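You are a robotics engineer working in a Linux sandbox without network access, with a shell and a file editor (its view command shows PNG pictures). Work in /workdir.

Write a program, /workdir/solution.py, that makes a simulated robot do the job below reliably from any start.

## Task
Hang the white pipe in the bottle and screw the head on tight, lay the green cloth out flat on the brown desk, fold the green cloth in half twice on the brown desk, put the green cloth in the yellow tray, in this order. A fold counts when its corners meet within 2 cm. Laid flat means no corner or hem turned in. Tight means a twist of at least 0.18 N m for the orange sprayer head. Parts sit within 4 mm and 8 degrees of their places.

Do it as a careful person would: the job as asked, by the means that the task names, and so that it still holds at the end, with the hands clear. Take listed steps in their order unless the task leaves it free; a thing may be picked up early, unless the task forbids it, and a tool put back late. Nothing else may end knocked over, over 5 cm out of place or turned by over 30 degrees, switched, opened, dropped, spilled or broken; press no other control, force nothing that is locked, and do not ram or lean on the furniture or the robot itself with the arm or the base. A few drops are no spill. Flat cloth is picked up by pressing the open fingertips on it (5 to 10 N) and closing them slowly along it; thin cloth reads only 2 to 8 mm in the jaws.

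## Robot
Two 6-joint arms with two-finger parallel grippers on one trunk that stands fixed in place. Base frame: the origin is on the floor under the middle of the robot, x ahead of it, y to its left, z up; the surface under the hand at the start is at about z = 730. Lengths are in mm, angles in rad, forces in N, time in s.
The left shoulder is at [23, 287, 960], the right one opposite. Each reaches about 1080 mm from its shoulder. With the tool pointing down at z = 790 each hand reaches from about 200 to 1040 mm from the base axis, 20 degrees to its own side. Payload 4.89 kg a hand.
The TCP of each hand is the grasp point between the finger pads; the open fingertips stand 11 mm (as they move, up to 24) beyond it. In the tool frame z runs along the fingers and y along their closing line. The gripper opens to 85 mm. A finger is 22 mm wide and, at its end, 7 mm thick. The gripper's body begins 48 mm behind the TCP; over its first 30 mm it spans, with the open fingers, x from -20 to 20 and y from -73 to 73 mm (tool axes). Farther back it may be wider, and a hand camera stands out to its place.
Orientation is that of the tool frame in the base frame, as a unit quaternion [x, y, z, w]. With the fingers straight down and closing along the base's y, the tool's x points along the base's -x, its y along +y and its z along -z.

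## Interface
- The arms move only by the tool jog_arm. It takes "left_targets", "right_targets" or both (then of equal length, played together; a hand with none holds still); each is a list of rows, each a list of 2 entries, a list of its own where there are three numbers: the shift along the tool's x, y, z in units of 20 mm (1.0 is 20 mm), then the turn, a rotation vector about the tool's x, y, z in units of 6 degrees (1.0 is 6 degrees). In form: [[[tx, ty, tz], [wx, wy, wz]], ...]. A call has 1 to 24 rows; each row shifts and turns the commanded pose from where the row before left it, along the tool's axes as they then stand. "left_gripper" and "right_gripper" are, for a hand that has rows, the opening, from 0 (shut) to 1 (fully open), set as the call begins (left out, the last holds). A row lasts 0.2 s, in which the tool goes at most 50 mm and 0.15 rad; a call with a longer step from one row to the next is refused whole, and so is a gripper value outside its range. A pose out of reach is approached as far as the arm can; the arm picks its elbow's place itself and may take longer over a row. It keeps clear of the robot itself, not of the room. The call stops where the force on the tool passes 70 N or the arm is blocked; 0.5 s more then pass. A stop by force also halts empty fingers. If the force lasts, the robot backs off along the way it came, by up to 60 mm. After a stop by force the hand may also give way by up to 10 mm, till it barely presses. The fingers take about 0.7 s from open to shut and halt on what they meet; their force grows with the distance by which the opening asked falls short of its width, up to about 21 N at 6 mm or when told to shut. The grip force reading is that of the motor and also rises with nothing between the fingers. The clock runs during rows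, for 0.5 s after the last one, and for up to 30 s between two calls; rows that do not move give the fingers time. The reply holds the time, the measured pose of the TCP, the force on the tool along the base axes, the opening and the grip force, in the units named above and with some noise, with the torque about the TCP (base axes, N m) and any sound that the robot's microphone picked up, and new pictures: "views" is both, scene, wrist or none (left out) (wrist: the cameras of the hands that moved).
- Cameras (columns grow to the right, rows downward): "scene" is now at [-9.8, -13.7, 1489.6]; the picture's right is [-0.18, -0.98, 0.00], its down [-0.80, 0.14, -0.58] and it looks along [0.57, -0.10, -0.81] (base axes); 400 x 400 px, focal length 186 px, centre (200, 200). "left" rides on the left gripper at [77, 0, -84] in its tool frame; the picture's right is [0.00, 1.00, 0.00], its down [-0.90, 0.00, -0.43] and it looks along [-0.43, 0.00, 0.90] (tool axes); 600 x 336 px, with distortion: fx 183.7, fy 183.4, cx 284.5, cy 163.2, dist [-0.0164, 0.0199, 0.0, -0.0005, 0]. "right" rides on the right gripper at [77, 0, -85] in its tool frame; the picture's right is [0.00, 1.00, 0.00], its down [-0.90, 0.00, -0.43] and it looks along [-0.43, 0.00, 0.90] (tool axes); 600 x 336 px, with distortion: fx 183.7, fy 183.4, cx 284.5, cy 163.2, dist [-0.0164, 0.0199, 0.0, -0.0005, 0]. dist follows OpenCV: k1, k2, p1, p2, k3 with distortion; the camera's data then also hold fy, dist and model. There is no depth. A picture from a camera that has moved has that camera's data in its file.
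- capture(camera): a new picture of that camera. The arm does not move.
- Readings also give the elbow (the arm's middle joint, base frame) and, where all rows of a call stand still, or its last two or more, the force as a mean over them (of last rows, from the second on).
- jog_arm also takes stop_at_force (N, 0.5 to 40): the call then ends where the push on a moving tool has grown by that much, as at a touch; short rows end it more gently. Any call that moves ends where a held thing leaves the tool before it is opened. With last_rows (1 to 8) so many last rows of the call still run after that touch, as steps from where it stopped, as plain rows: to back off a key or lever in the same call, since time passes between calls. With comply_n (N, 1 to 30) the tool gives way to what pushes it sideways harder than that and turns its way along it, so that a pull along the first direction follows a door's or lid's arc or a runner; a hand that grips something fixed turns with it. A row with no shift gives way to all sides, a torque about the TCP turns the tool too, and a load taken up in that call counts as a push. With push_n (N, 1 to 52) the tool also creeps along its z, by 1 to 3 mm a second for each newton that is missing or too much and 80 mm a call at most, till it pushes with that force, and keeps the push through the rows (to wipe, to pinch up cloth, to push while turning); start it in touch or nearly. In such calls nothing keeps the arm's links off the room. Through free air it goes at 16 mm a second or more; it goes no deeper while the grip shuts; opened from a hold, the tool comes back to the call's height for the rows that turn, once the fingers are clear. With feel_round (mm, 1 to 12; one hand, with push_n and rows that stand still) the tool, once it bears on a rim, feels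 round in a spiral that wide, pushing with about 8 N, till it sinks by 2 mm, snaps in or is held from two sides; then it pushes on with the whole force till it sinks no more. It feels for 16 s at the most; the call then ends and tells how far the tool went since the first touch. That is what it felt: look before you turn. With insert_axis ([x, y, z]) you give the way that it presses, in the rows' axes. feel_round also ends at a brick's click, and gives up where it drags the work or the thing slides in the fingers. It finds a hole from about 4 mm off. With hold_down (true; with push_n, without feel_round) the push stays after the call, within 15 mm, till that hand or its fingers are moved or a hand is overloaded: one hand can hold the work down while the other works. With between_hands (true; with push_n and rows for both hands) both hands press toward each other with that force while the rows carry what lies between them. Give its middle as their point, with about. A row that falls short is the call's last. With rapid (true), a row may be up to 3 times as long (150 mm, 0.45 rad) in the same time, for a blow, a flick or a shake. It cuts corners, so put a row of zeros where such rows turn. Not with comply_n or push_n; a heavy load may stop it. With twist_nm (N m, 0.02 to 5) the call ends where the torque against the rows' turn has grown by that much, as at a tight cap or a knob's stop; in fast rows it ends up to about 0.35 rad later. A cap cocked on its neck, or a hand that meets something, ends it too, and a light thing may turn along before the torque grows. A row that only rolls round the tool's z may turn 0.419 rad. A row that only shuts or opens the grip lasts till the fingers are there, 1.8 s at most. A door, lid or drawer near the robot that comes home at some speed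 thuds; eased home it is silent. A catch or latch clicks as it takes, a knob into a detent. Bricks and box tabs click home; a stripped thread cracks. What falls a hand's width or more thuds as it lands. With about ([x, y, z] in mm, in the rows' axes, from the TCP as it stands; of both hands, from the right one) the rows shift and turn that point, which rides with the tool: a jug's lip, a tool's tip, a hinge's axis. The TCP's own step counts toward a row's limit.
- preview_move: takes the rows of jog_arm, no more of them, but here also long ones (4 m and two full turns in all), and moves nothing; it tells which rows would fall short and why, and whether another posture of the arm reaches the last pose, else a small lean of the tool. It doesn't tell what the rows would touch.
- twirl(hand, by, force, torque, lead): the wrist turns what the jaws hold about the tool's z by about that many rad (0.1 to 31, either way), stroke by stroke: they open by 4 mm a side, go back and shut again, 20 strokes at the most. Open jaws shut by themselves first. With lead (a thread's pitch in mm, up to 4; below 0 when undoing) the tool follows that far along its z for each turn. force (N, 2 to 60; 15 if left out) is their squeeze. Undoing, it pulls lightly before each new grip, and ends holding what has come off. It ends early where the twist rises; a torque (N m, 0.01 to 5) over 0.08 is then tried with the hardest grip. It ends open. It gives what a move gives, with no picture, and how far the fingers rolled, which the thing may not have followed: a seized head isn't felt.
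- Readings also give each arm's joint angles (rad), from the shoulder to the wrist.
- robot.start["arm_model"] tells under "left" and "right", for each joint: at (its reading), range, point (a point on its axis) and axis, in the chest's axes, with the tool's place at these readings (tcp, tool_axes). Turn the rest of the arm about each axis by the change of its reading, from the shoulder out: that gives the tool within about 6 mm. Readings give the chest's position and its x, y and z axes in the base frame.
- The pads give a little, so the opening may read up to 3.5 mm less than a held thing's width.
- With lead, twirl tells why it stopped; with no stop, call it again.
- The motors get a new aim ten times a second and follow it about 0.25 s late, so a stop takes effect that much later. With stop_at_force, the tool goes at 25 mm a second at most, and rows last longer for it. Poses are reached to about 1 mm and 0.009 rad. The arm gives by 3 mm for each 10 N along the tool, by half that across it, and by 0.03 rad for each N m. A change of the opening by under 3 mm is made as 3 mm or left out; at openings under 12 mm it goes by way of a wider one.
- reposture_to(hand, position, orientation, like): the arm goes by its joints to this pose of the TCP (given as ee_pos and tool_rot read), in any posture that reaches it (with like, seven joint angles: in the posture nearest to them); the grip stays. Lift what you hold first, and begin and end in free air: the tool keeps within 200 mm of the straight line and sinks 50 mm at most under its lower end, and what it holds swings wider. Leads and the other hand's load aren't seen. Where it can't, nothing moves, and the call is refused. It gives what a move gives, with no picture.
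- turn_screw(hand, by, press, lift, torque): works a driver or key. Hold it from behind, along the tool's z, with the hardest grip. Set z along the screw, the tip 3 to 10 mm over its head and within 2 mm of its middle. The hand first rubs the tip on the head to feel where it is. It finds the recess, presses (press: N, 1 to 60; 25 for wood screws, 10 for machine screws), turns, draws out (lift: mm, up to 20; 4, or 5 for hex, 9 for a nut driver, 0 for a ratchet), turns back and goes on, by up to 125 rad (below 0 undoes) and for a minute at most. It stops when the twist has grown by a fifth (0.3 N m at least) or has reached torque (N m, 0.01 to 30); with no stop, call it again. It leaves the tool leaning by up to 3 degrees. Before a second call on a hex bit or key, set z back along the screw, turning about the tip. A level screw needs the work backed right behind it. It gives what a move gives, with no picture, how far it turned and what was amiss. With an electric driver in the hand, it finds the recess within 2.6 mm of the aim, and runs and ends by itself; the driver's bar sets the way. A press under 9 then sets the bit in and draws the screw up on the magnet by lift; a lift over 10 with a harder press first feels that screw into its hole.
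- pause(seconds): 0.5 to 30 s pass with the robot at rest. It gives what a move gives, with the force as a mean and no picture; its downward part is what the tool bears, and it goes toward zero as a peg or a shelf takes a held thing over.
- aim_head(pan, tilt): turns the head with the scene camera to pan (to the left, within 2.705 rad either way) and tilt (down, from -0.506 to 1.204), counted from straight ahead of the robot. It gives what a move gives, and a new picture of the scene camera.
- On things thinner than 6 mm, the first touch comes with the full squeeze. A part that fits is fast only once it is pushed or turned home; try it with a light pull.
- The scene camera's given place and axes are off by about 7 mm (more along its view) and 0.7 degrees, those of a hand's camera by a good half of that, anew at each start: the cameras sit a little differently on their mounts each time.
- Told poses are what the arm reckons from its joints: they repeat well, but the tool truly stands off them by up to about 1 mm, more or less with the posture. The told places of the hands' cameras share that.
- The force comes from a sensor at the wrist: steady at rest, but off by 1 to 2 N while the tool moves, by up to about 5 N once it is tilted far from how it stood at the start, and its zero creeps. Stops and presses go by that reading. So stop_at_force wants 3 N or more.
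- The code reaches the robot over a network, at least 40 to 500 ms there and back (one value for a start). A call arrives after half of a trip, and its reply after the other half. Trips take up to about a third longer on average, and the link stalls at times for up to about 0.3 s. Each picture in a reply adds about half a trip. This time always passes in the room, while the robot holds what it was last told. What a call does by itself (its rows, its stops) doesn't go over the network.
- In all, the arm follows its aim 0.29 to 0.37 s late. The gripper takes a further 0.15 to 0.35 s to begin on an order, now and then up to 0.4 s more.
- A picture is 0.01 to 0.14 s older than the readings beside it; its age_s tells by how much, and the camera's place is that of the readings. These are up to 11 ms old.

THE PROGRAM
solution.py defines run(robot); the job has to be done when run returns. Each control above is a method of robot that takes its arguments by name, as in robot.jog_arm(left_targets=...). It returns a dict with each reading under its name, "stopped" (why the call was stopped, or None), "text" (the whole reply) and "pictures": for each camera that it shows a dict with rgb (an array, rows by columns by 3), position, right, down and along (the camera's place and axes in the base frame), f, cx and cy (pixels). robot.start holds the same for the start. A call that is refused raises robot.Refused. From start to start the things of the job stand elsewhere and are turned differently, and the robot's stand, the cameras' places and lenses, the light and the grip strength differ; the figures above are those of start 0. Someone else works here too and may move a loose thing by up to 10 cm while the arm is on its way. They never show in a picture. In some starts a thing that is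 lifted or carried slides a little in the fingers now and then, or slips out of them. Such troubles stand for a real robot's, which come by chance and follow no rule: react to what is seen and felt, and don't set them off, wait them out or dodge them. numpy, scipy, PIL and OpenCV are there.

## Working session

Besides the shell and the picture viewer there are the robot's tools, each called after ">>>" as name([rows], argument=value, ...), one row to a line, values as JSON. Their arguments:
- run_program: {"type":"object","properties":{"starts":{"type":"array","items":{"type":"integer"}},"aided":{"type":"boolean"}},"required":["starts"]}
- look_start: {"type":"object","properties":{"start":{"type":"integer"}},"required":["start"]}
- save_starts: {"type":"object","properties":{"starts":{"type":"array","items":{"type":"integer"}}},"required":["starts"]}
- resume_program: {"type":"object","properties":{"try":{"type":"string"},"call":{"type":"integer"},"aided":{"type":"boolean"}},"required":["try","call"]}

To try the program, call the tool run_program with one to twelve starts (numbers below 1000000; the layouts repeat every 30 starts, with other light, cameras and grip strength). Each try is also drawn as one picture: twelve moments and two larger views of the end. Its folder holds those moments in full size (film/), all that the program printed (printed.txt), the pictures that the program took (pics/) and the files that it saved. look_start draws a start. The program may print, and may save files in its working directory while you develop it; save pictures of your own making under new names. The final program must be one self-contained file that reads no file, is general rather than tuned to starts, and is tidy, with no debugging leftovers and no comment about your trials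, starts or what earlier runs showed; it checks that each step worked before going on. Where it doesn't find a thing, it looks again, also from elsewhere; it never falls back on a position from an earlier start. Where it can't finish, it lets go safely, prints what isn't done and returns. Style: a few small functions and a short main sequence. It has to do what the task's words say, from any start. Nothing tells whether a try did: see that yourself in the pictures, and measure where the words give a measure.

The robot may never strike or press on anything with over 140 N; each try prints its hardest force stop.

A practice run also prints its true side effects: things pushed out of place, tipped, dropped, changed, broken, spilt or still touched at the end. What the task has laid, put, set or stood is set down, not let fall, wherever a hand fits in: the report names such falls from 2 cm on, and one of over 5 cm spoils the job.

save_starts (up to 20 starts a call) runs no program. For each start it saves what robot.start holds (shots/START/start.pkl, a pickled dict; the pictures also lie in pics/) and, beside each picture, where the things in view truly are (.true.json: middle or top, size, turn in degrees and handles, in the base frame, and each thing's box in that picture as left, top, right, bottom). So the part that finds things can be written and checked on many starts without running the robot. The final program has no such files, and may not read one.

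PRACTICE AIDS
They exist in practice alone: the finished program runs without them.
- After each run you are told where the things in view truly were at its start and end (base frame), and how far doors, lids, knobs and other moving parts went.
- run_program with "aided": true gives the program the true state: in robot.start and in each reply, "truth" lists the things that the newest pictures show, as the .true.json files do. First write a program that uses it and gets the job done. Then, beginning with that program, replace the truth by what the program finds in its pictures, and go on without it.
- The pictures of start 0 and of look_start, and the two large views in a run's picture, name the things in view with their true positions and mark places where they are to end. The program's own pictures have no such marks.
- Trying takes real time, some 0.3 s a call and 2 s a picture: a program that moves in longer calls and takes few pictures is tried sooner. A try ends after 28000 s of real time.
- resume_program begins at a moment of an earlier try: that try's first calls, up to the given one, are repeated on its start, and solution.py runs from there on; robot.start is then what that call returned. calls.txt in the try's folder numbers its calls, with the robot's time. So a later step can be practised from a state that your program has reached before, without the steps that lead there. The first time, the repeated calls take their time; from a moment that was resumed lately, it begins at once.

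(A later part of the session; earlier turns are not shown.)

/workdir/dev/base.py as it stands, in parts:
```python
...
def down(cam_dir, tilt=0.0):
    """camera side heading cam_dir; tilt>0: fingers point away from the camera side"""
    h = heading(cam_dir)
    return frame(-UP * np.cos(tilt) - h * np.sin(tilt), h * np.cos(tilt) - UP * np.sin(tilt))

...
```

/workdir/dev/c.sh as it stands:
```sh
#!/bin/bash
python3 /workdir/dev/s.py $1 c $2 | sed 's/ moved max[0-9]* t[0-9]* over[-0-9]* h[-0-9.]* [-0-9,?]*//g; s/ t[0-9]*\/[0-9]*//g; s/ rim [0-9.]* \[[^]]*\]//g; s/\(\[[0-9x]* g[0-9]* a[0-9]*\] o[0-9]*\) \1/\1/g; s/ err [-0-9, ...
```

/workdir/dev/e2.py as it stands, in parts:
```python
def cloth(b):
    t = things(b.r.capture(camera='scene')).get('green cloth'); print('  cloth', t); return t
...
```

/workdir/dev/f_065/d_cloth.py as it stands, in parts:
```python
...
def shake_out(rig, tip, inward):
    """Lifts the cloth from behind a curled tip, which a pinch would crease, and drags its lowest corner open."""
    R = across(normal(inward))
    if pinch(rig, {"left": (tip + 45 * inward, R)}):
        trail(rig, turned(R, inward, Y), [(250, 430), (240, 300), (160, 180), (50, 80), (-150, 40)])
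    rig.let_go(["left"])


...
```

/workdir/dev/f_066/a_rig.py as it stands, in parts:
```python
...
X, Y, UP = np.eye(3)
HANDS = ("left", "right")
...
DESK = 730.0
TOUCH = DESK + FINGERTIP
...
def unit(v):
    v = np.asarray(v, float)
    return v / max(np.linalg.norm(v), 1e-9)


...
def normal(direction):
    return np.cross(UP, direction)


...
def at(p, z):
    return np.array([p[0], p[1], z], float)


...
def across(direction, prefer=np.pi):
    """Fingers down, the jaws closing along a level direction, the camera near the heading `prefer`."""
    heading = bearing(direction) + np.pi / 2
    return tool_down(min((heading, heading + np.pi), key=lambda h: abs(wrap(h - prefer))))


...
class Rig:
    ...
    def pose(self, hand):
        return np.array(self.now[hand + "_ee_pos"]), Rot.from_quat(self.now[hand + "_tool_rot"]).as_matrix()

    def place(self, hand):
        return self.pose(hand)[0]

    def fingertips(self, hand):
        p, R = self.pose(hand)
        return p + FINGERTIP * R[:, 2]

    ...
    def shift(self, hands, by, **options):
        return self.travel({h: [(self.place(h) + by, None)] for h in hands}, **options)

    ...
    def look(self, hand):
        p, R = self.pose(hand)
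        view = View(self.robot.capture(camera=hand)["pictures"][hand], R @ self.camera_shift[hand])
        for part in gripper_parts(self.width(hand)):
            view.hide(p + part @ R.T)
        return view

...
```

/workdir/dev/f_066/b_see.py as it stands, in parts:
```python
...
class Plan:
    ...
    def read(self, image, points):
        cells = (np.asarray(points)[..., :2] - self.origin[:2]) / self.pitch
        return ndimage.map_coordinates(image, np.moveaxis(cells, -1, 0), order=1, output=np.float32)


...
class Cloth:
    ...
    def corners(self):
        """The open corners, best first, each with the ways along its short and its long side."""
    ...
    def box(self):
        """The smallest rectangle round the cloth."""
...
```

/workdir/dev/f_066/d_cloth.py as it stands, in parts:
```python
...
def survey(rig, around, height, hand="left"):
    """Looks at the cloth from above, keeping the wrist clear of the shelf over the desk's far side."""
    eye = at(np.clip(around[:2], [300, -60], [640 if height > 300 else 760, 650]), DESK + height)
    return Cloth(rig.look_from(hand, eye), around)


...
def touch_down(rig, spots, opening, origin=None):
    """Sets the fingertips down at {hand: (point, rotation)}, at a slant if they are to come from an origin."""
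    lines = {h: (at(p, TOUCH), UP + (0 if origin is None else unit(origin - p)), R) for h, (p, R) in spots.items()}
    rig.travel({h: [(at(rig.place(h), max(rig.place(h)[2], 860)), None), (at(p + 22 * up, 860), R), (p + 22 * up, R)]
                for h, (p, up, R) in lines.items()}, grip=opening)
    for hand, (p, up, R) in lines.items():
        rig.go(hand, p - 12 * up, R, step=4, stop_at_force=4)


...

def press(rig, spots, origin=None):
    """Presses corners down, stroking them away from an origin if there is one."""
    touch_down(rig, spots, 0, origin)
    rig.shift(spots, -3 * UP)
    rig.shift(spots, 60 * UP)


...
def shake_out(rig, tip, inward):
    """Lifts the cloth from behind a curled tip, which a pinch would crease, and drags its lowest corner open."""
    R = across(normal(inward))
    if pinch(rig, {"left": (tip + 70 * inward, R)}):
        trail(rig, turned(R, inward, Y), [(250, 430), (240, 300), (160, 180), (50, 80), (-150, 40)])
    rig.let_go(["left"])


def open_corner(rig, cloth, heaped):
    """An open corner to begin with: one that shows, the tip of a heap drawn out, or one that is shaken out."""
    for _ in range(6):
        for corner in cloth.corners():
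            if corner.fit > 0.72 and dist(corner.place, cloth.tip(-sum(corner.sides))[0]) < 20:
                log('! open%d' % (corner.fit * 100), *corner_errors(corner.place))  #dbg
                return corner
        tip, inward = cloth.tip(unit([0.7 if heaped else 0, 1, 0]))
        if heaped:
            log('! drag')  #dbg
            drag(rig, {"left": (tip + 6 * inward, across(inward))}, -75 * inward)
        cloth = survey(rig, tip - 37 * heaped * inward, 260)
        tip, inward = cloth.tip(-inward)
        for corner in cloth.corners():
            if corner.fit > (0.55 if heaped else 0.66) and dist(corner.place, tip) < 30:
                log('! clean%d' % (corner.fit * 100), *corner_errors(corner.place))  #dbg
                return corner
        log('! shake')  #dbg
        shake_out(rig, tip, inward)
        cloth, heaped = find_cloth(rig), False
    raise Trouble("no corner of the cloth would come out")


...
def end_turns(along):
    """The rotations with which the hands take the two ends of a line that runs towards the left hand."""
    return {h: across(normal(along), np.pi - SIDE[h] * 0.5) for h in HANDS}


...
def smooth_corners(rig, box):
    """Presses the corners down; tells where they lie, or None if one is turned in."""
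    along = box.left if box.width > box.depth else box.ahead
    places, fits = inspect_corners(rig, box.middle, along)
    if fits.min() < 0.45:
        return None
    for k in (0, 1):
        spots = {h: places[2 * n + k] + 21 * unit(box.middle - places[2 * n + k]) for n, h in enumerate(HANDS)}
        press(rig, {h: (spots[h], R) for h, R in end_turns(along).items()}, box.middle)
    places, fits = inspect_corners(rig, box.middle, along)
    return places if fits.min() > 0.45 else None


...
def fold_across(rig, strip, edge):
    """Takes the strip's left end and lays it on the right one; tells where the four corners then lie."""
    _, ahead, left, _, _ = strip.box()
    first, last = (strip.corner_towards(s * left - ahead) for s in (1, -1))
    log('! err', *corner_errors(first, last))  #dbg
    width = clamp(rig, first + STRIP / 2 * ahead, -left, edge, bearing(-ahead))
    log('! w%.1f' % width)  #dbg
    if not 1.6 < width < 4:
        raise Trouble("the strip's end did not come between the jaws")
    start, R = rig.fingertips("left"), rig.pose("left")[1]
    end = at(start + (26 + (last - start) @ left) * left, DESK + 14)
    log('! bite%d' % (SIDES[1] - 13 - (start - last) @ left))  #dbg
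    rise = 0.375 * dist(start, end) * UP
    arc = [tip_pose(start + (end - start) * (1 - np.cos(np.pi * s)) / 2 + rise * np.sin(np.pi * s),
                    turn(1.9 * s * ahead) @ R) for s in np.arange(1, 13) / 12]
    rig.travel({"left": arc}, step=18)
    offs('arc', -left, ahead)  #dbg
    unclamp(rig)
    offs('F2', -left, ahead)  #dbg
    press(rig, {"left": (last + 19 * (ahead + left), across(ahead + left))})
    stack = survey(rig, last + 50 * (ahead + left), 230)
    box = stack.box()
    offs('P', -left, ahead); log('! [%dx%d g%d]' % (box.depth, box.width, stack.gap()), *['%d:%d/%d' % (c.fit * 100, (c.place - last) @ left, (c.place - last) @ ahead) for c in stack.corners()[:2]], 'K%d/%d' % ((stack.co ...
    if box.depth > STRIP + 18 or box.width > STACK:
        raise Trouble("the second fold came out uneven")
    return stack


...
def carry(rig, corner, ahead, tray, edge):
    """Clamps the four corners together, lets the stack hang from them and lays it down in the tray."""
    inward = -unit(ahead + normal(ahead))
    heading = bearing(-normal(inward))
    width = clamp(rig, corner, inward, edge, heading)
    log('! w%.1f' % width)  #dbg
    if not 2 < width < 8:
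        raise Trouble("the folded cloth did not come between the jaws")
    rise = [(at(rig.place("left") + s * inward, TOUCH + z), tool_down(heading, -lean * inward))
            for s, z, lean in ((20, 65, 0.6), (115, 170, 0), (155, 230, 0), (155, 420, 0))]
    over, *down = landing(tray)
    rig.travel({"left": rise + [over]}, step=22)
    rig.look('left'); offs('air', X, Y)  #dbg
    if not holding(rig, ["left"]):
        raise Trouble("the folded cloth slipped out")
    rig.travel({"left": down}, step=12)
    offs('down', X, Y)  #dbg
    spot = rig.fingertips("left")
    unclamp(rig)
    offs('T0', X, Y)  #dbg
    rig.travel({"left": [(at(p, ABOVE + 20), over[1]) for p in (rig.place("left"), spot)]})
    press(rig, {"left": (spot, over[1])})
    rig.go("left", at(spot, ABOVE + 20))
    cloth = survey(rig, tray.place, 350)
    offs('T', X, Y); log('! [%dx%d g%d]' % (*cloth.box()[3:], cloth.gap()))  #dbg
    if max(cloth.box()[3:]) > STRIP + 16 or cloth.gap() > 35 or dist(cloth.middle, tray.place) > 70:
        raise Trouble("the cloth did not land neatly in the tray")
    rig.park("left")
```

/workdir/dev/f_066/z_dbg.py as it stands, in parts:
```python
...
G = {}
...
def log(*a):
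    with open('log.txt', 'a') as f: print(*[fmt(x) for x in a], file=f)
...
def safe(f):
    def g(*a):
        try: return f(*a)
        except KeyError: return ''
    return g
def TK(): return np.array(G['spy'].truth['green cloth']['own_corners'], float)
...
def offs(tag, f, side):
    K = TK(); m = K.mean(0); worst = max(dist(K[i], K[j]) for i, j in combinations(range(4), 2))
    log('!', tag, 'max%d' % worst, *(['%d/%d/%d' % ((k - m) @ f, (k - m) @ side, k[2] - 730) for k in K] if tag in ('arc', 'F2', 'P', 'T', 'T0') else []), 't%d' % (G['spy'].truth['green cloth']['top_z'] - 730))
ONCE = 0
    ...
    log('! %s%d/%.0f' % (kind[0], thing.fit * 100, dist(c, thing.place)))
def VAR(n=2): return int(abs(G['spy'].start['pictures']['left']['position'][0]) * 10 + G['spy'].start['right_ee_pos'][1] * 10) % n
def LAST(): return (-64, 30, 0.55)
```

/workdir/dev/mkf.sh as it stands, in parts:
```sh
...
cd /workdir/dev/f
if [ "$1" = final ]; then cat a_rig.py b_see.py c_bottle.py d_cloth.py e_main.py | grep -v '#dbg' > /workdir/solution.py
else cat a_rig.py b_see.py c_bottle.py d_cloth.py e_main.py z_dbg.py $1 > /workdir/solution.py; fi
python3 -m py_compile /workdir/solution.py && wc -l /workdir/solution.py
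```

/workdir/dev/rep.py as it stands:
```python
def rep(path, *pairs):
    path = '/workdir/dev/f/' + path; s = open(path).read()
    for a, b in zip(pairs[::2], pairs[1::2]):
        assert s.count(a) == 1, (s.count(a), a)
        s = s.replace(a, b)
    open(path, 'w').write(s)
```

View /workdir/tmp/m.png

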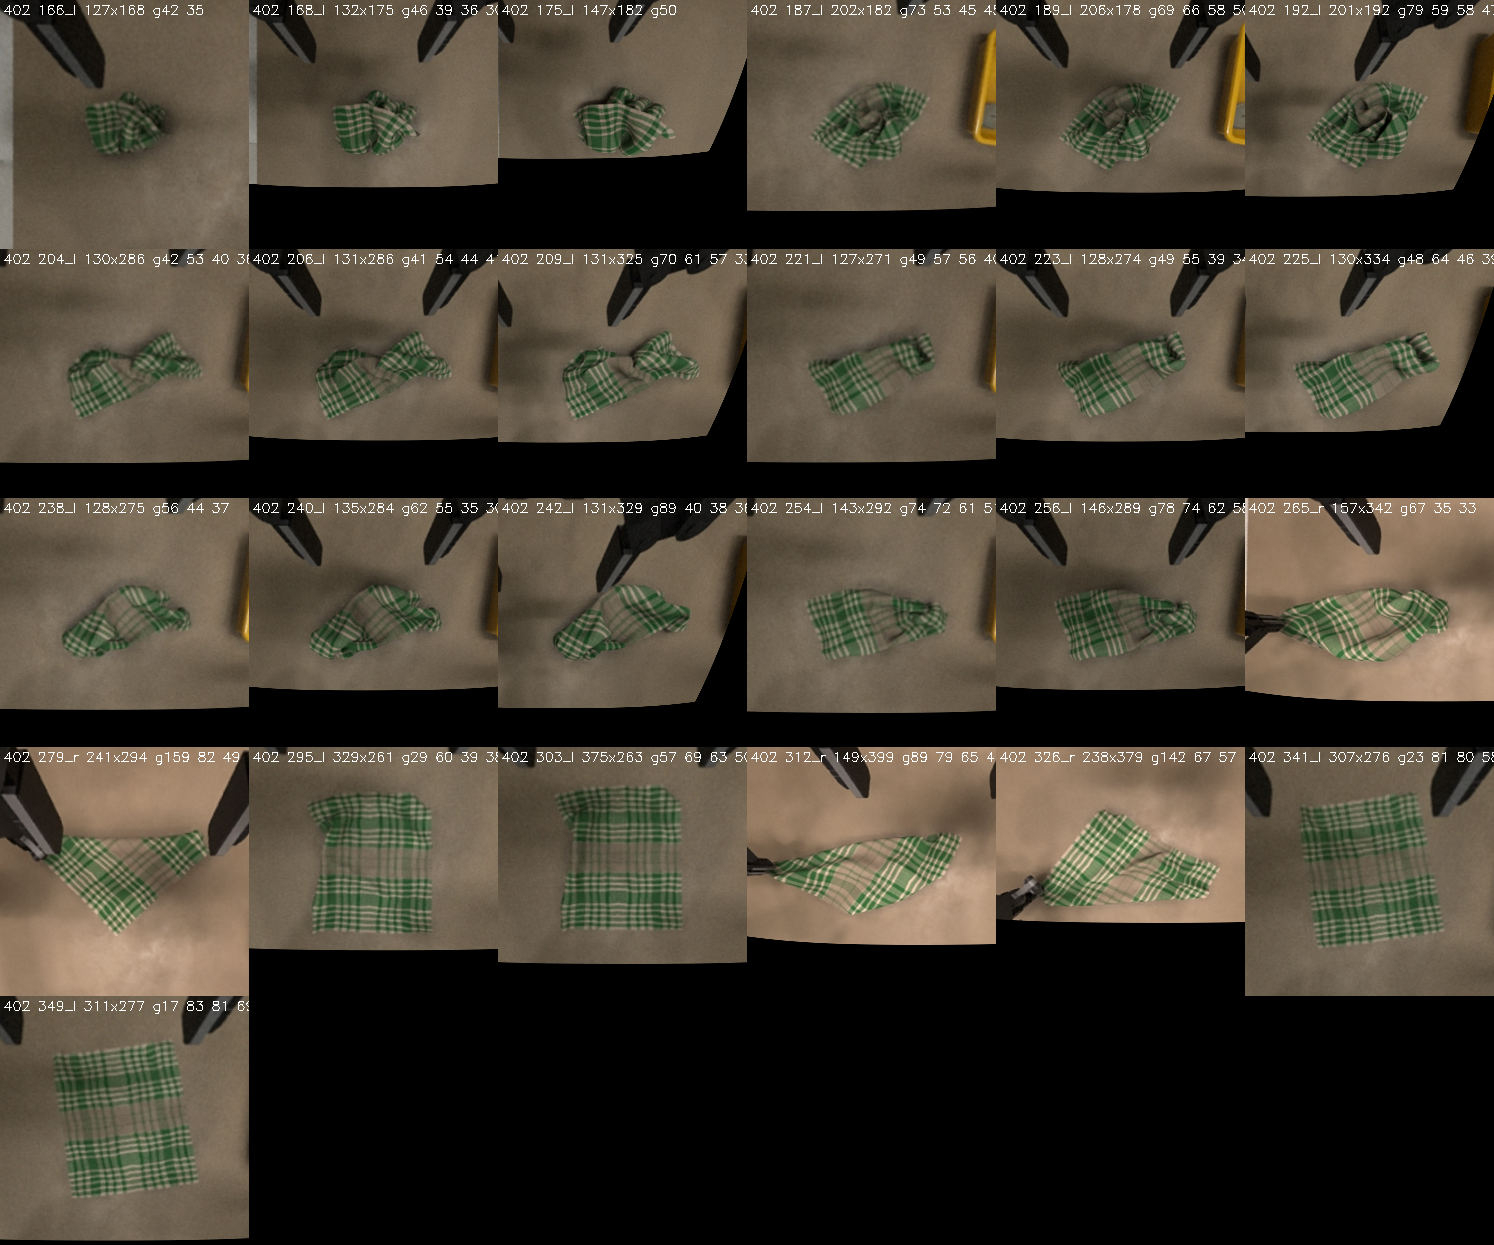

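```bash
cd /workdir/dev; ./c.sh 065 | sed 's/ fits.*//; s/edge [-0-9.]*//' | cut -c1-420; python3 t_fin.py 270 0.40 7 066/404/22:-13 066/408/22:-13
```

```text
332: 21 drag shake p3.0 open83 0,4 p2.2 hem p3.0 S337 B0 p3.0 S286 B1 p2.2 S273 [263x310 g10 a90] o96 [276x308 g10 a93] o100
340: 18 drag shake p3.9 clean69 2,3 p2.3 hem p3.2 S345 B0 p2.8 S229 [291x273 g38 a84] o89 [303x274 g40 a87] o92 p2.3 p2.8 S242 [274x274 g22 a77] o81 open80 -9,1 p2.3 B1 p3.2 S324 B0 p2.1 S224 [299x269 g13 a86] o91 [306x274 g13 a89] o94
342: 18 drag shake p2.4 shake p3.1 open77 -1,3 p3.1 hem p2.0 S332 B1 p3.1 S268 [270x309 g22 a89] o95 [274x309 g11 a93] o100
344: 19 drag shake p2.5 open74 -1,5 p3.1 hem p2.5 S344 hem p2.5 S329 B1 p2.8 S269 [274x309 g30 a88] o94 [277x309 g13 a93] o99
348: 18 drag shake p7.2 shake p3.1 clean59 ? p3.1 hem hem p2.9 S297 B0 p1.6 REACH#98 S209 [286x262 g42 a71] o76 p2.9 p2.9 S242 [302x278 g25 a90] o96 [311x273 g16 a92] o99
358: 21 drag shake p4.4 clean77 0,3 p3.0 hem p3.0 S328 B1 p2.2 S263 [263x295 g47 a76] o81 p2.2 p2.2 S280 [268x308 g17 a88] o94 [274x312 g22 a93] o98 p1.9 p2.2 S280 [272x312 g14 a92] o97 [274x310 g19 a93] o100
362: 21 drag shake p3.6 shake p3.9 clean64 -8,-20 p11.2 hem p2.3 S332 B0 p3.1 S286 B1 p2.3 S267 [254x305 g32 a78] o84 p2.3 p2.9 S280 [271x309 g10 a93] o98 [275x309 g10 a94] o100
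370: 18 drag shake p2.3 shake p3.6 open73 4,-1 p2.9 B1 p2.3 S324 B0 p2.9 S227 [307x270 g13 a90] o96 [312x272 g11 a93] o99
372: 18 drag shake p3.6 open75 0,3 p2.8 hem p2.8 S343 B0 p2.8 S227 [309x275 g16 a91] o97 [314x275 g12 a93] o100
374: 19 drag shake p2.0 shake p6.0 clean69 2,2 p2.4 hem p2.4 S352 B1 p2.8 S268 [266x304 g13 a88] o95 [272x308 g14 a91] o99
378: 18 drag shake p12.0 clean59 6,-13 p3.2 hem p2.4 S309 B0 p2.4 REACH#76 S206 [296x270 g25 a83] o87 [309x270 g11 a92] o97
388: 18 drag shake p4.3 clean55 -11,33 p2.9 hem p3.1 S293 B1 p2.4 S228 [267x302 g49 a81] o87 p2.4 p2.9 S280 [271x311 g20 a90] o95 [274x311 g11 a93] o99
```

View /workdir/tmp/m.png

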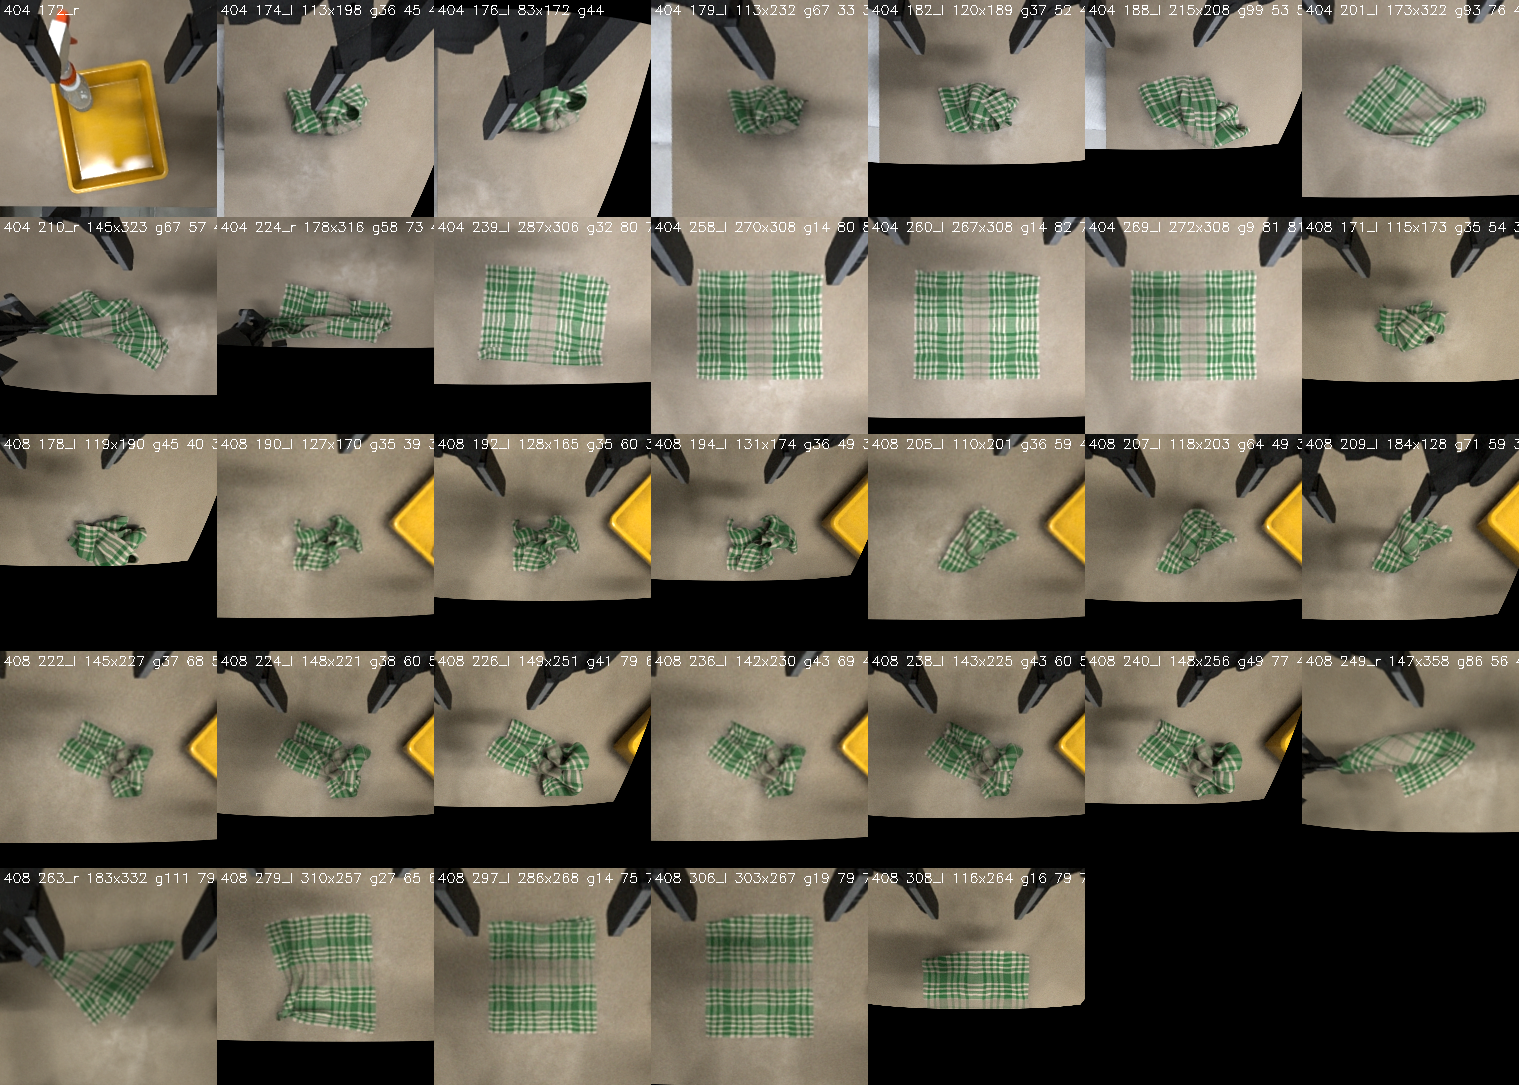

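```bash
cd /workdir/dev; python3 - <<'EOF'
exec(open('/workdir/dev/rep.py').read())
rep('d_cloth.py',
'tip + 70 * inward, R)}):', 'tip + 45 * inward, R)}):',
'''    for _ in range(6):
        for corner in cloth.corners():''', '''    for _ in range(8):
        for corner in cloth.corners():''',
'''def press(rig, spots, origin=None):
    """Presses corners down, stroking them away from an origin if there is one."""
    touch_down(rig, spots, 0, origin)
    rig.shift(spots, -3 * UP)
    rig.shift(spots, 60 * UP)
''', '''def press(rig, corners, middle):
    """Strokes the corners at {hand: (tip, rotation)} down and away from the cloth's middle, ever nearer their tips."""
    for inset in (24, 9):
        spots = {h: (tip + inset * unit(at(middle - tip, 0)), R) for h, (tip, R) in corners.items()}
        touch_down(rig, spots, 0, at(middle, DESK))
        rig.shift(spots, -3 * UP)
        rig.shift(spots, 60 * UP)
        pressed(rig, corners, middle, inset)  #dbg
''',
'''    lines = {h: (at(p, TOUCH), UP + (0 if origin is None else unit(origin - p)), R) for h, (p, R) in spots.items()}
''', '''    lines = {h: (at(p, TOUCH), UP + (0 if origin is None else unit(at(origin - p, 0))), R) for h, (p, R) in spots.items()}
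''',
'''        spots = {h: places[2 * n + k] + 21 * unit(box.middle - places[2 * n + k]) for n, h in enumerate(HANDS)}
        press(rig, {h: (spots[h], R) for h, R in end_turns(along).items()}, box.middle)
''', '''        press(rig, {h: (places[2 * n + k], end_turns(along)[h]) for n, h in enumerate(HANDS)}, box.middle)
''',
'''    press(rig, {"left": (last + 19 * (ahead + left), across(ahead + left))})
    stack = survey(rig, last + 50 * (ahead + left), 230)
''', '''    middle = last + 50 * (ahead + left)
    press(rig, {"left": (last, across(ahead + left))}, middle)
    stack = survey(rig, middle, 230)
''',
'''    rise = [(at(rig.place("left") + s * inward''', '''    bite = (rig.fingertips("left") - corner) @ inward
    rise = [(at(rig.place("left") + s * inward''',
'''    spot = rig.fingertips("left")
''', '''    spot, back = rig.fingertips("left"), unit(at(down[-2][0] - down[-1][0], 0))
''',
'''    offs('T0', X, Y)  #dbg
''', '''    G['frame'] = -back, normal(back); offs('T0', *G['frame']); log('! bite%d/%d' % (bite, (spot - TK().mean(0)) @ back))  #dbg
''',
'''    press(rig, {"left": (spot, over[1])})
''', '''    press(rig, {"left": (spot - bite * back, over[1])}, spot + 60 * back)
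''',
'''    offs('T', X, Y); log(''', '''    offs('T', *G['frame']); log(''',
'''    offs('down', X, Y)  #dbg
''', '''    offs('down', unit(at(down[-1][0] - down[-2][0], 0)), -normal(unit(at(down[-1][0] - down[-2][0], 0))))  #dbg
''',
'''    rig.look('left'); offs('air', X, Y)  #dbg
''', '''    rig.look('left'); offs('air', rig.pose('left')[1][:, 2] * -1, rig.pose('left')[1][:, 0])  #dbg
''',
'''    log('! w%.1f' % width)  #dbg
    if not 2 < width < 8:''', '''    log('! w%.1f' % width); offs('clamp', -inward, normal(inward))  #dbg
    if not 2 < width < 8:''')
rep('z_dbg.py', "if tag in ('arc', 'F2', 'P', 'T', 'T0') else []", "if tag != 'END' else []",
'def VAR(n=2)', '''@safe
def pressed(rig, corners, middle, inset):
    K = TK()
    if len(corners) == 1:
        e = unit(at(corners['left'][0] - middle, 0)); offs('pr%d' % inset, e, normal(-e))
    else:
        out = []
        for h, (tip, R) in corners.items():
            k = K[np.argmin(np.linalg.norm(K - tip, axis=1))]; out.append('%d/%d' % ((k - tip) @ unit(at(middle - tip, 0)), k[2] - DESK))
        log('! pr%d' % inset, *out)
def VAR(n=2)''')
EOF
grep -n "def things" -A3 f/z_dbg.py; grep -n "truth" f/z_dbg.py | head; grep -c "= .*cloth" /workdir/runs/064_start304/log.txt; grep -n "press<" -A1 /workdir/runs/064_start304/log.txt | cut -c1-200 | head -12
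```

```text
5:def things(r):
6-    return {x['name']: x for x in r.get('truth') or []}
7-def fmt(x):
8-    if isinstance(x, np.ndarray): return str(np.round(x, 1).tolist())
6:    return {x['name']: x for x in r.get('truth') or []}
15:def truth_line(r):
24:        s.r = robot; s.start = robot.start; s.Refused = robot.Refused; s.n = 0; s.seen = {}; s.last = robot.start; s.truth = things(robot.start); G['spy'] = s
33:            s.truth.update(things(r))
36:                pickle.dump(dict(pic=r['pictures'][cam], truth=things(r), who=who, cam=cam, shift=s.rig.camera_shift[cam], now={k: v for k, v in s.last.items() if k.startswith(('left_', 'right_'))}), open('c%03d.pkl' % s.n, 'wb'))
43:            new = [l for l in truth_line(r) if s.seen.get(l.split()[0]) != l]
53:def TK(): return np.array(G['spy'].truth['green cloth']['own_corners'], float)
58:def opened(): return 'o%d' % (100 * G['spy'].truth['green cloth']['lies_open'])
69:    log('!', tag, 'max%d' % worst, *(['%d/%d/%d' % ((k - m) @ f, (k - m) @ side, k[2] - 730) for k in K] if tag != 'END' else []), 't%d' % (G['spy'].truth['green cloth']['top_z'] - 730))
75:    t = G['spy'].truth.get('brown desk'); return t['top'][1] + 600 if t else 0
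81
315:#194 t411 touch_down<press<smooth_corners {'left_gripper': 0.0, 'right_gripper': 0.0} l [399.4, 292.7, 776.6] F[0, -1, -1] Tz-0.01 w0.0 g26 r [400.5, 49.3, 777.2] F[0, 0, 0] Tz0.02 w0.0 g26
316:#195 t414 touch_down<press<smooth_corners {'stop_at_force': 4} l [385.3, 308.9, 756.3] F[0, -1, 1] Tz0.00 w0.0 g27 stopped in row 10 (left hand): the force on the tool changed by as much as was as
317-      = cloth [[377, 328, 731], [652, 321, 731], [652, 8, 734], [380, 16, 731]] 1.00 top 740
318:#196 t417 touch_down<press<smooth_corners {'stop_at_force': 4} r [384.5, 32.9, 755.7] F[0, 0, 1] Tz0.02 w0.0 g26 stopped in row 11 (right hand): the force on the tool changed by as much as was ask
319-      = cloth [[377, 327, 731], [652, 321, 731], [652, 7, 733], [374, 15, 731]] 1.00 top 736
320:#197 t418 press<smooth_corners<lay_flat  l [385.5, 308.7, 755.9] F[2, 0, 4] Tz0.03 w0.0 g27 r [385.6, 33.6, 755.1] F[-1, -1, 9] Tz0.02 w0.0 g26
321-      = cloth [[376, 327, 731], [652, 321, 731], [652, 7, 733], [375, 16, 731]] 1.00 top 736
322:#198 t419 press<smooth_corners<lay_flat  l [385.1, 308.4, 813.2] F[0, -1, -1] Tz-0.01 w0.0 g27 r [384.7, 33.3, 811.9] F[0, 0, -1] Tz0.01 w0.0 g26
323-      = cloth [[377, 327, 731], [652, 321, 731], [652, 7, 733], [376, 15, 731]] 1.00 top 736
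324:#199 t423 touch_down<press<smooth_corners {'left_gripper': 0.0, 'right_gripper': 0.0} l [624.2, 289.5, 775.9] F[0, 0, 0] Tz0.01 w0.0 g27 r [625.7, 41.3, 776.9] F[0, 0, 0] Tz0.04 w0.0 g26
325:#200 t426 touch_down<press<smooth_corners {'stop_at_force': 4} l [639.4, 306.8, 756.0] F[-1, -1, 0] Tz0.00 w0.0 g27 stopped in row 10 (left hand): the force on the tool changed by as much as was a
326-      = cloth [[379, 329, 731], [653, 323, 731], [652, 7, 733], [377, 17, 731]] 1.00 top 737
```

```bash
cd /workdir/dev; python3 - <<'EOF'
exec(open('/workdir/dev/rep.py').read())
rep('d_cloth.py',
'''    lines = {h: (at(p, TOUCH), UP + (0 if origin is None else unit(at(origin - p, 0))), R) for h, (p, R) in spots.items()}
''', '''    lines = {h: (at(p, TOUCH), UP if origin is None else at(unit((origin - p)[:2]), 1), R)
             for h, (p, R) in spots.items()}
''',
'touch_down(rig, spots, 0, at(middle, DESK))', 'touch_down(rig, spots, 0, middle)',
'(spot - bite * back, over[1])', '(spot - (bite + 6) * back, over[1])',
"(spot - TK().mean(0)) @ back))", "safe(lambda: (spot - TK().mean(0)) @ back)() or 0))")
EOF
./mkf.sh; cd /workdir/tmp; python3 ../dev/mock.py 2>&1 | tail -8; cd ../dev; ./mkf.sh
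```

```text
1514 /workdir/solution.py
! over26 h1.05
! over26 h1.06
! s 
! > 
! w2.4
! slant0.00
! bite33/0
lost sight of the cloth
1514 /workdir/solution.py
```

>>> run_program(starts=[400,401,402,422,430,431,432,433,434,436,438,448], aided=true)

```text
start 400: the program ran to its end; ended at 834 s after 334 calls; force stops 0; side effects: none; picture: runs/067_start400/film.png
truly, at the start (base frame, mm): small bottle middle [440.0, -398.0, 809.0], turned 150.0 degrees; suction pipe middle [590.0, -422.0, 741.0], turned 150.0 degrees; orange sprayer head middle [504.0, -319.0, 764.0], turned 150.0 degrees; green cloth middle [635.0, 299.0, 753.0], its own corners [[689.0, 287.0, 731.0], [678.0, 206.0, 761.0], [588.0, 329.0, 731.0], [693.0, 385.0, 735.0]], 25% lying open; brown desk top [663.0, 5.0, 730.0], turned -90.0 degrees; round tray top [537.0, -391.0, 734.0], turned 150.0 degrees; yellow tray middle [537.0, -391.0, 756.0], turned 150.0 degrees
truly, at the end (base frame, mm): small bottle middle [437.0, -400.0, 809.0], turned 151.0 degrees; suction pipe middle [437.0, -400.0, 823.0], turned -57.0 degrees; orange sprayer head middle [424.0, -392.0, 902.0], turned -30.0 degrees; green cloth middle [548.0, -396.0, 740.0], its own corners [[538.0, -298.0, 735.0], [527.0, -301.0, 735.0], [534.0, -301.0, 740.0], [526.0, -299.0, 739.0]], 26% lying open; brown desk top [663.0, 5.0, 730.0], turned -90.0 degrees; round tray top [535.0, -391.0, 734.0], turned 149.0 degrees

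start 401: the program ran to its end; ended at 775 s after 333 calls; force stops 0; side effects: none; picture: runs/067_start401/film.png
truly, at the start (base frame, mm): small bottle middle [690.0, -290.0, 809.0], turned -34.0 degrees; suction pipe middle [542.0, -256.0, 741.0], turned -34.0 degrees; orange sprayer head middle [622.0, -364.0, 764.0], turned -34.0 degrees; green cloth middle [595.0, 271.0, 751.0], its own corners [[631.0, 279.0, 733.0], [664.0, 188.0, 757.0], [587.0, 191.0, 731.0], [611.0, 375.0, 732.0]], 21% lying open; brown desk top [663.0, 5.0, 730.0], turned -90.0 degrees; round tray top [593.0, -291.0, 734.0], turned -34.0 degrees; yellow tray middle [593.0, -291.0, 756.0], turned -34.0 degrees
truly, at the end (base frame, mm): small bottle middle [686.0, -297.0, 809.0], turned -39.0 degrees; orange sprayer head middle [699.0, -306.0, 902.0], turned 146.0 degrees; green cloth middle [562.0, -287.0, 738.0], its own corners [[573.0, -385.0, 738.0], [575.0, -382.0, 742.0], [579.0, -385.0, 735.0], [578.0, -386.0, 737.0]], 27% lying open; brown desk top [663.0, 5.0, 730.0], turned -90.0 degrees; round tray top [590.0, -292.0, 734.0], turned -36.0 degrees; yellow tray middle [590.0, -292.0, 756.0], turned -36.0 degrees

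start 402: the program ran to its end; ended at 1065 s after 419 calls; force stops 0; side effects: none; picture: runs/067_start402/film.png
truly, at the start (base frame, mm): small bottle middle [555.0, -285.0, 809.0], turned 81.0 degrees; suction pipe middle [586.0, -434.0, 741.0], turned 81.0 degrees; orange sprayer head middle [651.0, -317.0, 764.0], turned 81.0 degrees; green cloth middle [639.0, 293.0, 754.0], its own corners [[671.0, 287.0, 731.0], [678.0, 211.0, 742.0], [621.0, 201.0, 736.0], [672.0, 389.0, 736.0]], 20% lying open; brown desk top [713.0, -45.0, 730.0], turned -90.0 degrees; round tray top [597.0, -373.0, 734.0], turned 81.0 degrees; yellow tray middle [597.0, -373.0, 756.0], turned 81.0 degrees
truly, at the end (base frame, mm): small bottle middle [554.0, -283.0, 809.0], turned 76.0 degrees; orange sprayer head middle [569.0, -289.0, 902.0], turned 158.0 degrees; green cloth middle [601.0, -394.0, 739.0], its own corners [[687.0, -347.0, 737.0], [683.0, -342.0, 735.0], [683.0, -346.0, 745.0], [685.0, -345.0, 742.0]], 26% lying open; brown desk top [713.0, -45.0, 730.0], turned -90.0 degrees; round tray top [593.0, -372.0, 734.0], turned 78.0 degrees

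start 422: the program ran to its end; ended at 1022 s after 450 calls; force stops 0; side effects: none; picture: runs/067_start422/film.png
truly, at the start (base frame, mm): small bottle middle [401.0, -266.0, 809.0], turned 163.0 degrees; suction pipe middle [552.0, -256.0, 741.0], turned 163.0 degrees; orange sprayer head middle [446.0, -175.0, 764.0], turned 163.0 degrees; green cloth middle [540.0, 185.0, 749.0], its own corners [[590.0, 203.0, 732.0], [637.0, 119.0, 758.0], [498.0, 191.0, 731.0], [552.0, 293.0, 738.0]], 27% lying open; brown desk top [613.0, -45.0, 730.0], turned -90.0 degrees; round tray top [494.0, -237.0, 734.0], turned 163.0 degrees; yellow tray middle [494.0, -237.0, 756.0], turned 163.0 degrees
truly, at the end (base frame, mm): small bottle middle [402.0, -264.0, 809.0], turned 160.0 degrees; orange sprayer head middle [389.0, -255.0, 902.0], turned -33.0 degrees; green cloth middle [528.0, 392.0, 753.0], its own corners [[564.0, 320.0, 738.0], [513.0, 295.0, 731.0], [562.0, 337.0, 733.0], [523.0, 322.0, 737.0]], 19% lying open; brown desk top [613.0, -45.0, 730.0], turned -90.0 degrees; round tray top [494.0, -236.0, 734.0], turned 162.0 degrees; yellow tray middle [494.0, -236.0, 756.0], turned 162.0 degrees
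Not done (time): lay out, fold and put away the cloth

start 430: the program ran to its end; ended at 788 s after 358 calls; force stops 0; side effects: none; picture: runs/067_start430/film.png
truly, at the start (base frame, mm): small bottle middle [440.0, -398.0, 809.0], turned 150.0 degrees; suction pipe middle [590.0, -422.0, 741.0], turned 150.0 degrees; orange sprayer head middle [504.0, -319.0, 764.0], turned 150.0 degrees; green cloth middle [635.0, 299.0, 753.0], its own corners [[689.0, 287.0, 731.0], [678.0, 206.0, 761.0], [588.0, 329.0, 731.0], [693.0, 385.0, 735.0]], 25% lying open; brown desk top [663.0, 5.0, 730.0], turned -90.0 degrees; round tray top [537.0, -391.0, 734.0], turned 150.0 degrees; yellow tray middle [537.0, -391.0, 756.0], turned 150.0 degrees
truly, at the end (base frame, mm): small bottle middle [435.0, -397.0, 809.0], turned 153.0 degrees; suction pipe middle [435.0, -397.0, 823.0], turned -62.0 degrees; orange sprayer head middle [421.0, -390.0, 902.0], turned -27.0 degrees; green cloth middle [559.0, -389.0, 738.0], its own corners [[537.0, -290.0, 741.0], [529.0, -292.0, 739.0], [542.0, -300.0, 748.0], [536.0, -296.0, 742.0]], 28% lying open; brown desk top [663.0, 5.0, 730.0], turned -90.0 degrees; round tray top [537.0, -390.0, 734.0], turned 150.0 degrees

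start 431: the program ran to its end; ended at 610 s after 314 calls; force stops 0; side effects: none; picture: runs/067_start431/film.png
truly, at the start (base frame, mm): small bottle middle [690.0, -290.0, 809.0], turned -34.0 degrees; suction pipe middle [542.0, -256.0, 741.0], turned -34.0 degrees; orange sprayer head middle [622.0, -364.0, 764.0], turned -34.0 degrees; green cloth middle [595.0, 271.0, 751.0], its own corners [[631.0, 279.0, 733.0], [664.0, 188.0, 757.0], [587.0, 191.0, 731.0], [611.0, 375.0, 732.0]], 21% lying open; brown desk top [663.0, 5.0, 730.0], turned -90.0 degrees; round tray top [593.0, -291.0, 734.0], turned -34.0 degrees; yellow tray middle [593.0, -291.0, 756.0], turned -34.0 degrees
truly, at the end (base frame, mm): small bottle middle [688.0, -292.0, 809.0], turned -35.0 degrees; suction pipe middle [689.0, -292.0, 823.0], turned -66.0 degrees; orange sprayer head middle [702.0, -299.0, 902.0], turned 151.0 degrees; green cloth middle [564.0, -283.0, 738.0], its own corners [[583.0, -380.0, 742.0], [583.0, -376.0, 744.0], [584.0, -379.0, 735.0], [581.0, -382.0, 739.0]], 27% lying open; brown desk top [663.0, 5.0, 730.0], turned -90.0 degrees; round tray top [591.0, -290.0, 734.0], turned -34.0 degrees; yellow tray middle [591.0, -290.0, 756.0], turned -34.0 degrees

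start 432: the program ran to its end; ended at 612 s after 341 calls; force stops 0; side effects: none; picture: runs/067_start432/film.png
truly, at the start (base frame, mm): small bottle middle [555.0, -285.0, 809.0], turned 81.0 degrees; suction pipe middle [586.0, -433.0, 741.0], turned 81.0 degrees; orange sprayer head middle [651.0, -317.0, 764.0], turned 81.0 degrees; green cloth middle [639.0, 293.0, 754.0], its own corners [[671.0, 287.0, 731.0], [677.0, 211.0, 742.0], [621.0, 201.0, 736.0], [672.0, 389.0, 736.0]], 20% lying open; brown desk top [713.0, -45.0, 730.0], turned -90.0 degrees; round tray top [597.0, -373.0, 734.0], turned 81.0 degrees; yellow tray middle [597.0, -373.0, 756.0], turned 81.0 degrees
truly, at the end (base frame, mm): small bottle middle [558.0, -285.0, 809.0], turned 81.0 degrees; suction pipe middle [560.0, -286.0, 823.0], turned -65.0 degrees; orange sprayer head middle [663.0, -301.0, 764.0], turned 75.0 degrees; green cloth middle [639.0, 293.0, 754.0], its own corners [[671.0, 287.0, 731.0], [677.0, 211.0, 742.0], [621.0, 201.0, 736.0], [672.0, 389.0, 736.0]], 20% lying open; brown desk top [713.0, -45.0, 730.0], turned -90.0 degrees; round tray top [600.0, -373.0, 734.0], turned 80.0 degrees
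Not done (the head would not go onto the neck): screw the head on; lay out, fold and put away the cloth

start 433: the program ran to its end; ended at 792 s after 373 calls; force stops 0; side effects: none; picture: runs/067_start433/film.png
truly, at the start (base frame, mm): small bottle middle [652.0, -375.0, 809.0], turned 79.0 degrees; suction pipe middle [677.0, -525.0, 741.0], turned 79.0 degrees; orange sprayer head middle [747.0, -410.0, 764.0], turned 79.0 degrees; green cloth middle [632.0, 118.0, 747.0], its own corners [[664.0, 131.0, 731.0], [702.0, 34.0, 758.0], [634.0, 27.0, 731.0], [644.0, 222.0, 732.0]], 22% lying open; brown desk top [613.0, -145.0, 730.0], turned -90.0 degrees; round tray top [690.0, -465.0, 734.0], turned 79.0 degrees; yellow tray middle [690.0, -465.0, 756.0], turned 79.0 degrees
truly, at the end (base frame, mm): small bottle middle [654.0, -372.0, 809.0], turned 74.0 degrees; orange sprayer head middle [668.0, -378.0, 902.0], turned 157.0 degrees; green cloth middle [696.0, -478.0, 738.0], its own corners [[782.0, -421.0, 736.0], [776.0, -416.0, 735.0], [777.0, -435.0, 746.0], [779.0, -426.0, 742.0]], 28% lying open; brown desk top [613.0, -145.0, 730.0], turned -90.0 degrees; round tray top [692.0, -462.0, 734.0], turned 77.0 degrees

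start 434: the program ran to its end; ended at 892 s after 388 calls; force stops 0; side effects: none; picture: runs/067_start434/film.png
truly, at the start (base frame, mm): small bottle middle [813.0, -188.0, 809.0], turned 10.0 degrees; suction pipe middle [682.0, -265.0, 741.0], turned 10.0 degrees; orange sprayer head middle [814.0, -289.0, 764.0], turned 10.0 degrees; green cloth middle [648.0, 342.0, 751.0], its own corners [[664.0, 322.0, 731.0], [677.0, 253.0, 740.0], [669.0, 350.0, 776.0], [697.0, 434.0, 731.0]], 23% lying open; brown desk top [713.0, 5.0, 730.0], turned -90.0 degrees; round tray top [743.0, -255.0, 734.0], turned 10.0 degrees; yellow tray middle [743.0, -255.0, 756.0], turned 10.0 degrees
truly, at the end (base frame, mm): small bottle middle [816.0, -190.0, 809.0], turned 9.0 degrees; suction pipe middle [815.0, -190.0, 823.0], turned -64.0 degrees; orange sprayer head middle [830.0, -195.0, 902.0], turned 161.0 degrees; green cloth middle [728.0, -270.0, 738.0], its own corners [[809.0, -329.0, 735.0], [807.0, -332.0, 743.0], [798.0, -332.0, 744.0], [782.0, -317.0, 740.0]], 27% lying open; brown desk top [713.0, 5.0, 730.0], turned -90.0 degrees; round tray top [745.0, -256.0, 734.0], turned 9.0 degrees

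start 436: the program ran to its end; ended at 827 s after 361 calls; force stops 0; side effects: none; picture: runs/067_start436/film.png
truly, at the start (base frame, mm): small bottle middle [575.0, -209.0, 809.0], turned 53.0 degrees; suction pipe middle [532.0, -354.0, 741.0], turned 53.0 degrees; orange sprayer head middle [645.0, -282.0, 764.0], turned 53.0 degrees; green cloth middle [589.0, 210.0, 751.0], its own corners [[639.0, 219.0, 738.0], [649.0, 124.0, 746.0], [570.0, 116.0, 731.0], [620.0, 317.0, 732.0]], 25% lying open; brown desk top [663.0, -95.0, 730.0], turned -90.0 degrees; round tray top [570.0, -306.0, 734.0], turned 53.0 degrees; yellow tray middle [570.0, -306.0, 756.0], turned 53.0 degrees
truly, at the end (base frame, mm): small bottle middle [572.0, -210.0, 809.0], turned 55.0 degrees; orange sprayer head middle [587.0, -213.0, 902.0], turned 166.0 degrees; green cloth middle [567.0, -334.0, 738.0], its own corners [[664.0, -325.0, 738.0], [661.0, -323.0, 741.0], [665.0, -320.0, 735.0], [668.0, -324.0, 736.0]], 27% lying open; brown desk top [663.0, -95.0, 730.0], turned -90.0 degrees; round tray top [568.0, -307.0, 734.0], turned 54.0 degrees; yellow tray middle [568.0, -307.0, 756.0], turned 54.0 degrees

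start 438: the program ran to its end; ended at 749 s after 355 calls; force stops 1, the hardest at 70 N; side effects: none; picture: runs/067_start438/film.png
truly, at the start (base frame, mm): small bottle middle [649.0, -154.0, 809.0], turned 137.0 degrees; suction pipe middle [789.0, -211.0, 741.0], turned 137.0 degrees; orange sprayer head middle [728.0, -92.0, 764.0], turned 137.0 degrees; green cloth middle [617.0, 284.0, 753.0], its own corners [[675.0, 263.0, 750.0], [654.0, 193.0, 740.0], [570.0, 248.0, 731.0], [677.0, 356.0, 744.0]], 19% lying open; brown desk top [713.0, 5.0, 730.0], turned -90.0 degrees; round tray top [745.0, -169.0, 734.0], turned 137.0 degrees; yellow tray middle [745.0, -169.0, 756.0], turned 137.0 degrees
truly, at the end (base frame, mm): small bottle middle [645.0, -155.0, 809.0], turned 134.0 degrees; suction pipe middle [645.0, -155.0, 823.0], turned -73.0 degrees; orange sprayer head middle [631.0, -148.0, 902.0], turned -27.0 degrees; green cloth middle [761.0, -173.0, 741.0], its own corners [[775.0, -76.0, 735.0], [779.0, -78.0, 736.0], [777.0, -77.0, 739.0], [774.0, -83.0, 743.0]], 26% lying open; brown desk top [713.0, 5.0, 730.0], turned -90.0 degrees; round tray top [741.0, -167.0, 734.0], turned 138.0 degrees

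start 448: the program ran to its end; ended at 734 s after 360 calls; force stops 0; side effects: none; picture: runs/067_start448/film.png
truly, at the start (base frame, mm): small bottle middle [531.0, -231.0, 809.0], turned 96.0 degrees; suction pipe middle [600.0, -366.0, 741.0], turned 96.0 degrees; orange sprayer head middle [632.0, -236.0, 764.0], turned 96.0 degrees; green cloth middle [624.0, 182.0, 755.0], its own corners [[667.0, 183.0, 735.0], [684.0, 106.0, 739.0], [577.0, 127.0, 801.0], [651.0, 281.0, 740.0]], 20% lying open; brown desk top [713.0, -95.0, 730.0], turned -90.0 degrees; round tray top [595.0, -305.0, 734.0], turned 96.0 degrees; yellow tray middle [595.0, -305.0, 756.0], turned 96.0 degrees
truly, at the end (base frame, mm): small bottle middle [529.0, -230.0, 809.0], turned 101.0 degrees; orange sprayer head middle [544.0, -234.0, 902.0], turned 166.0 degrees; green cloth middle [610.0, -335.0, 738.0], its own corners [[685.0, -277.0, 735.0], [688.0, -281.0, 746.0], [688.0, -283.0, 748.0], [688.0, -285.0, 749.0]], 27% lying open; brown desk top [713.0, -95.0, 730.0], turned -90.0 degrees; round tray top [595.0, -305.0, 734.0], turned 97.0 degrees; yellow tray middle [595.0, -305.0, 756.0], turned 97.0 degrees
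```

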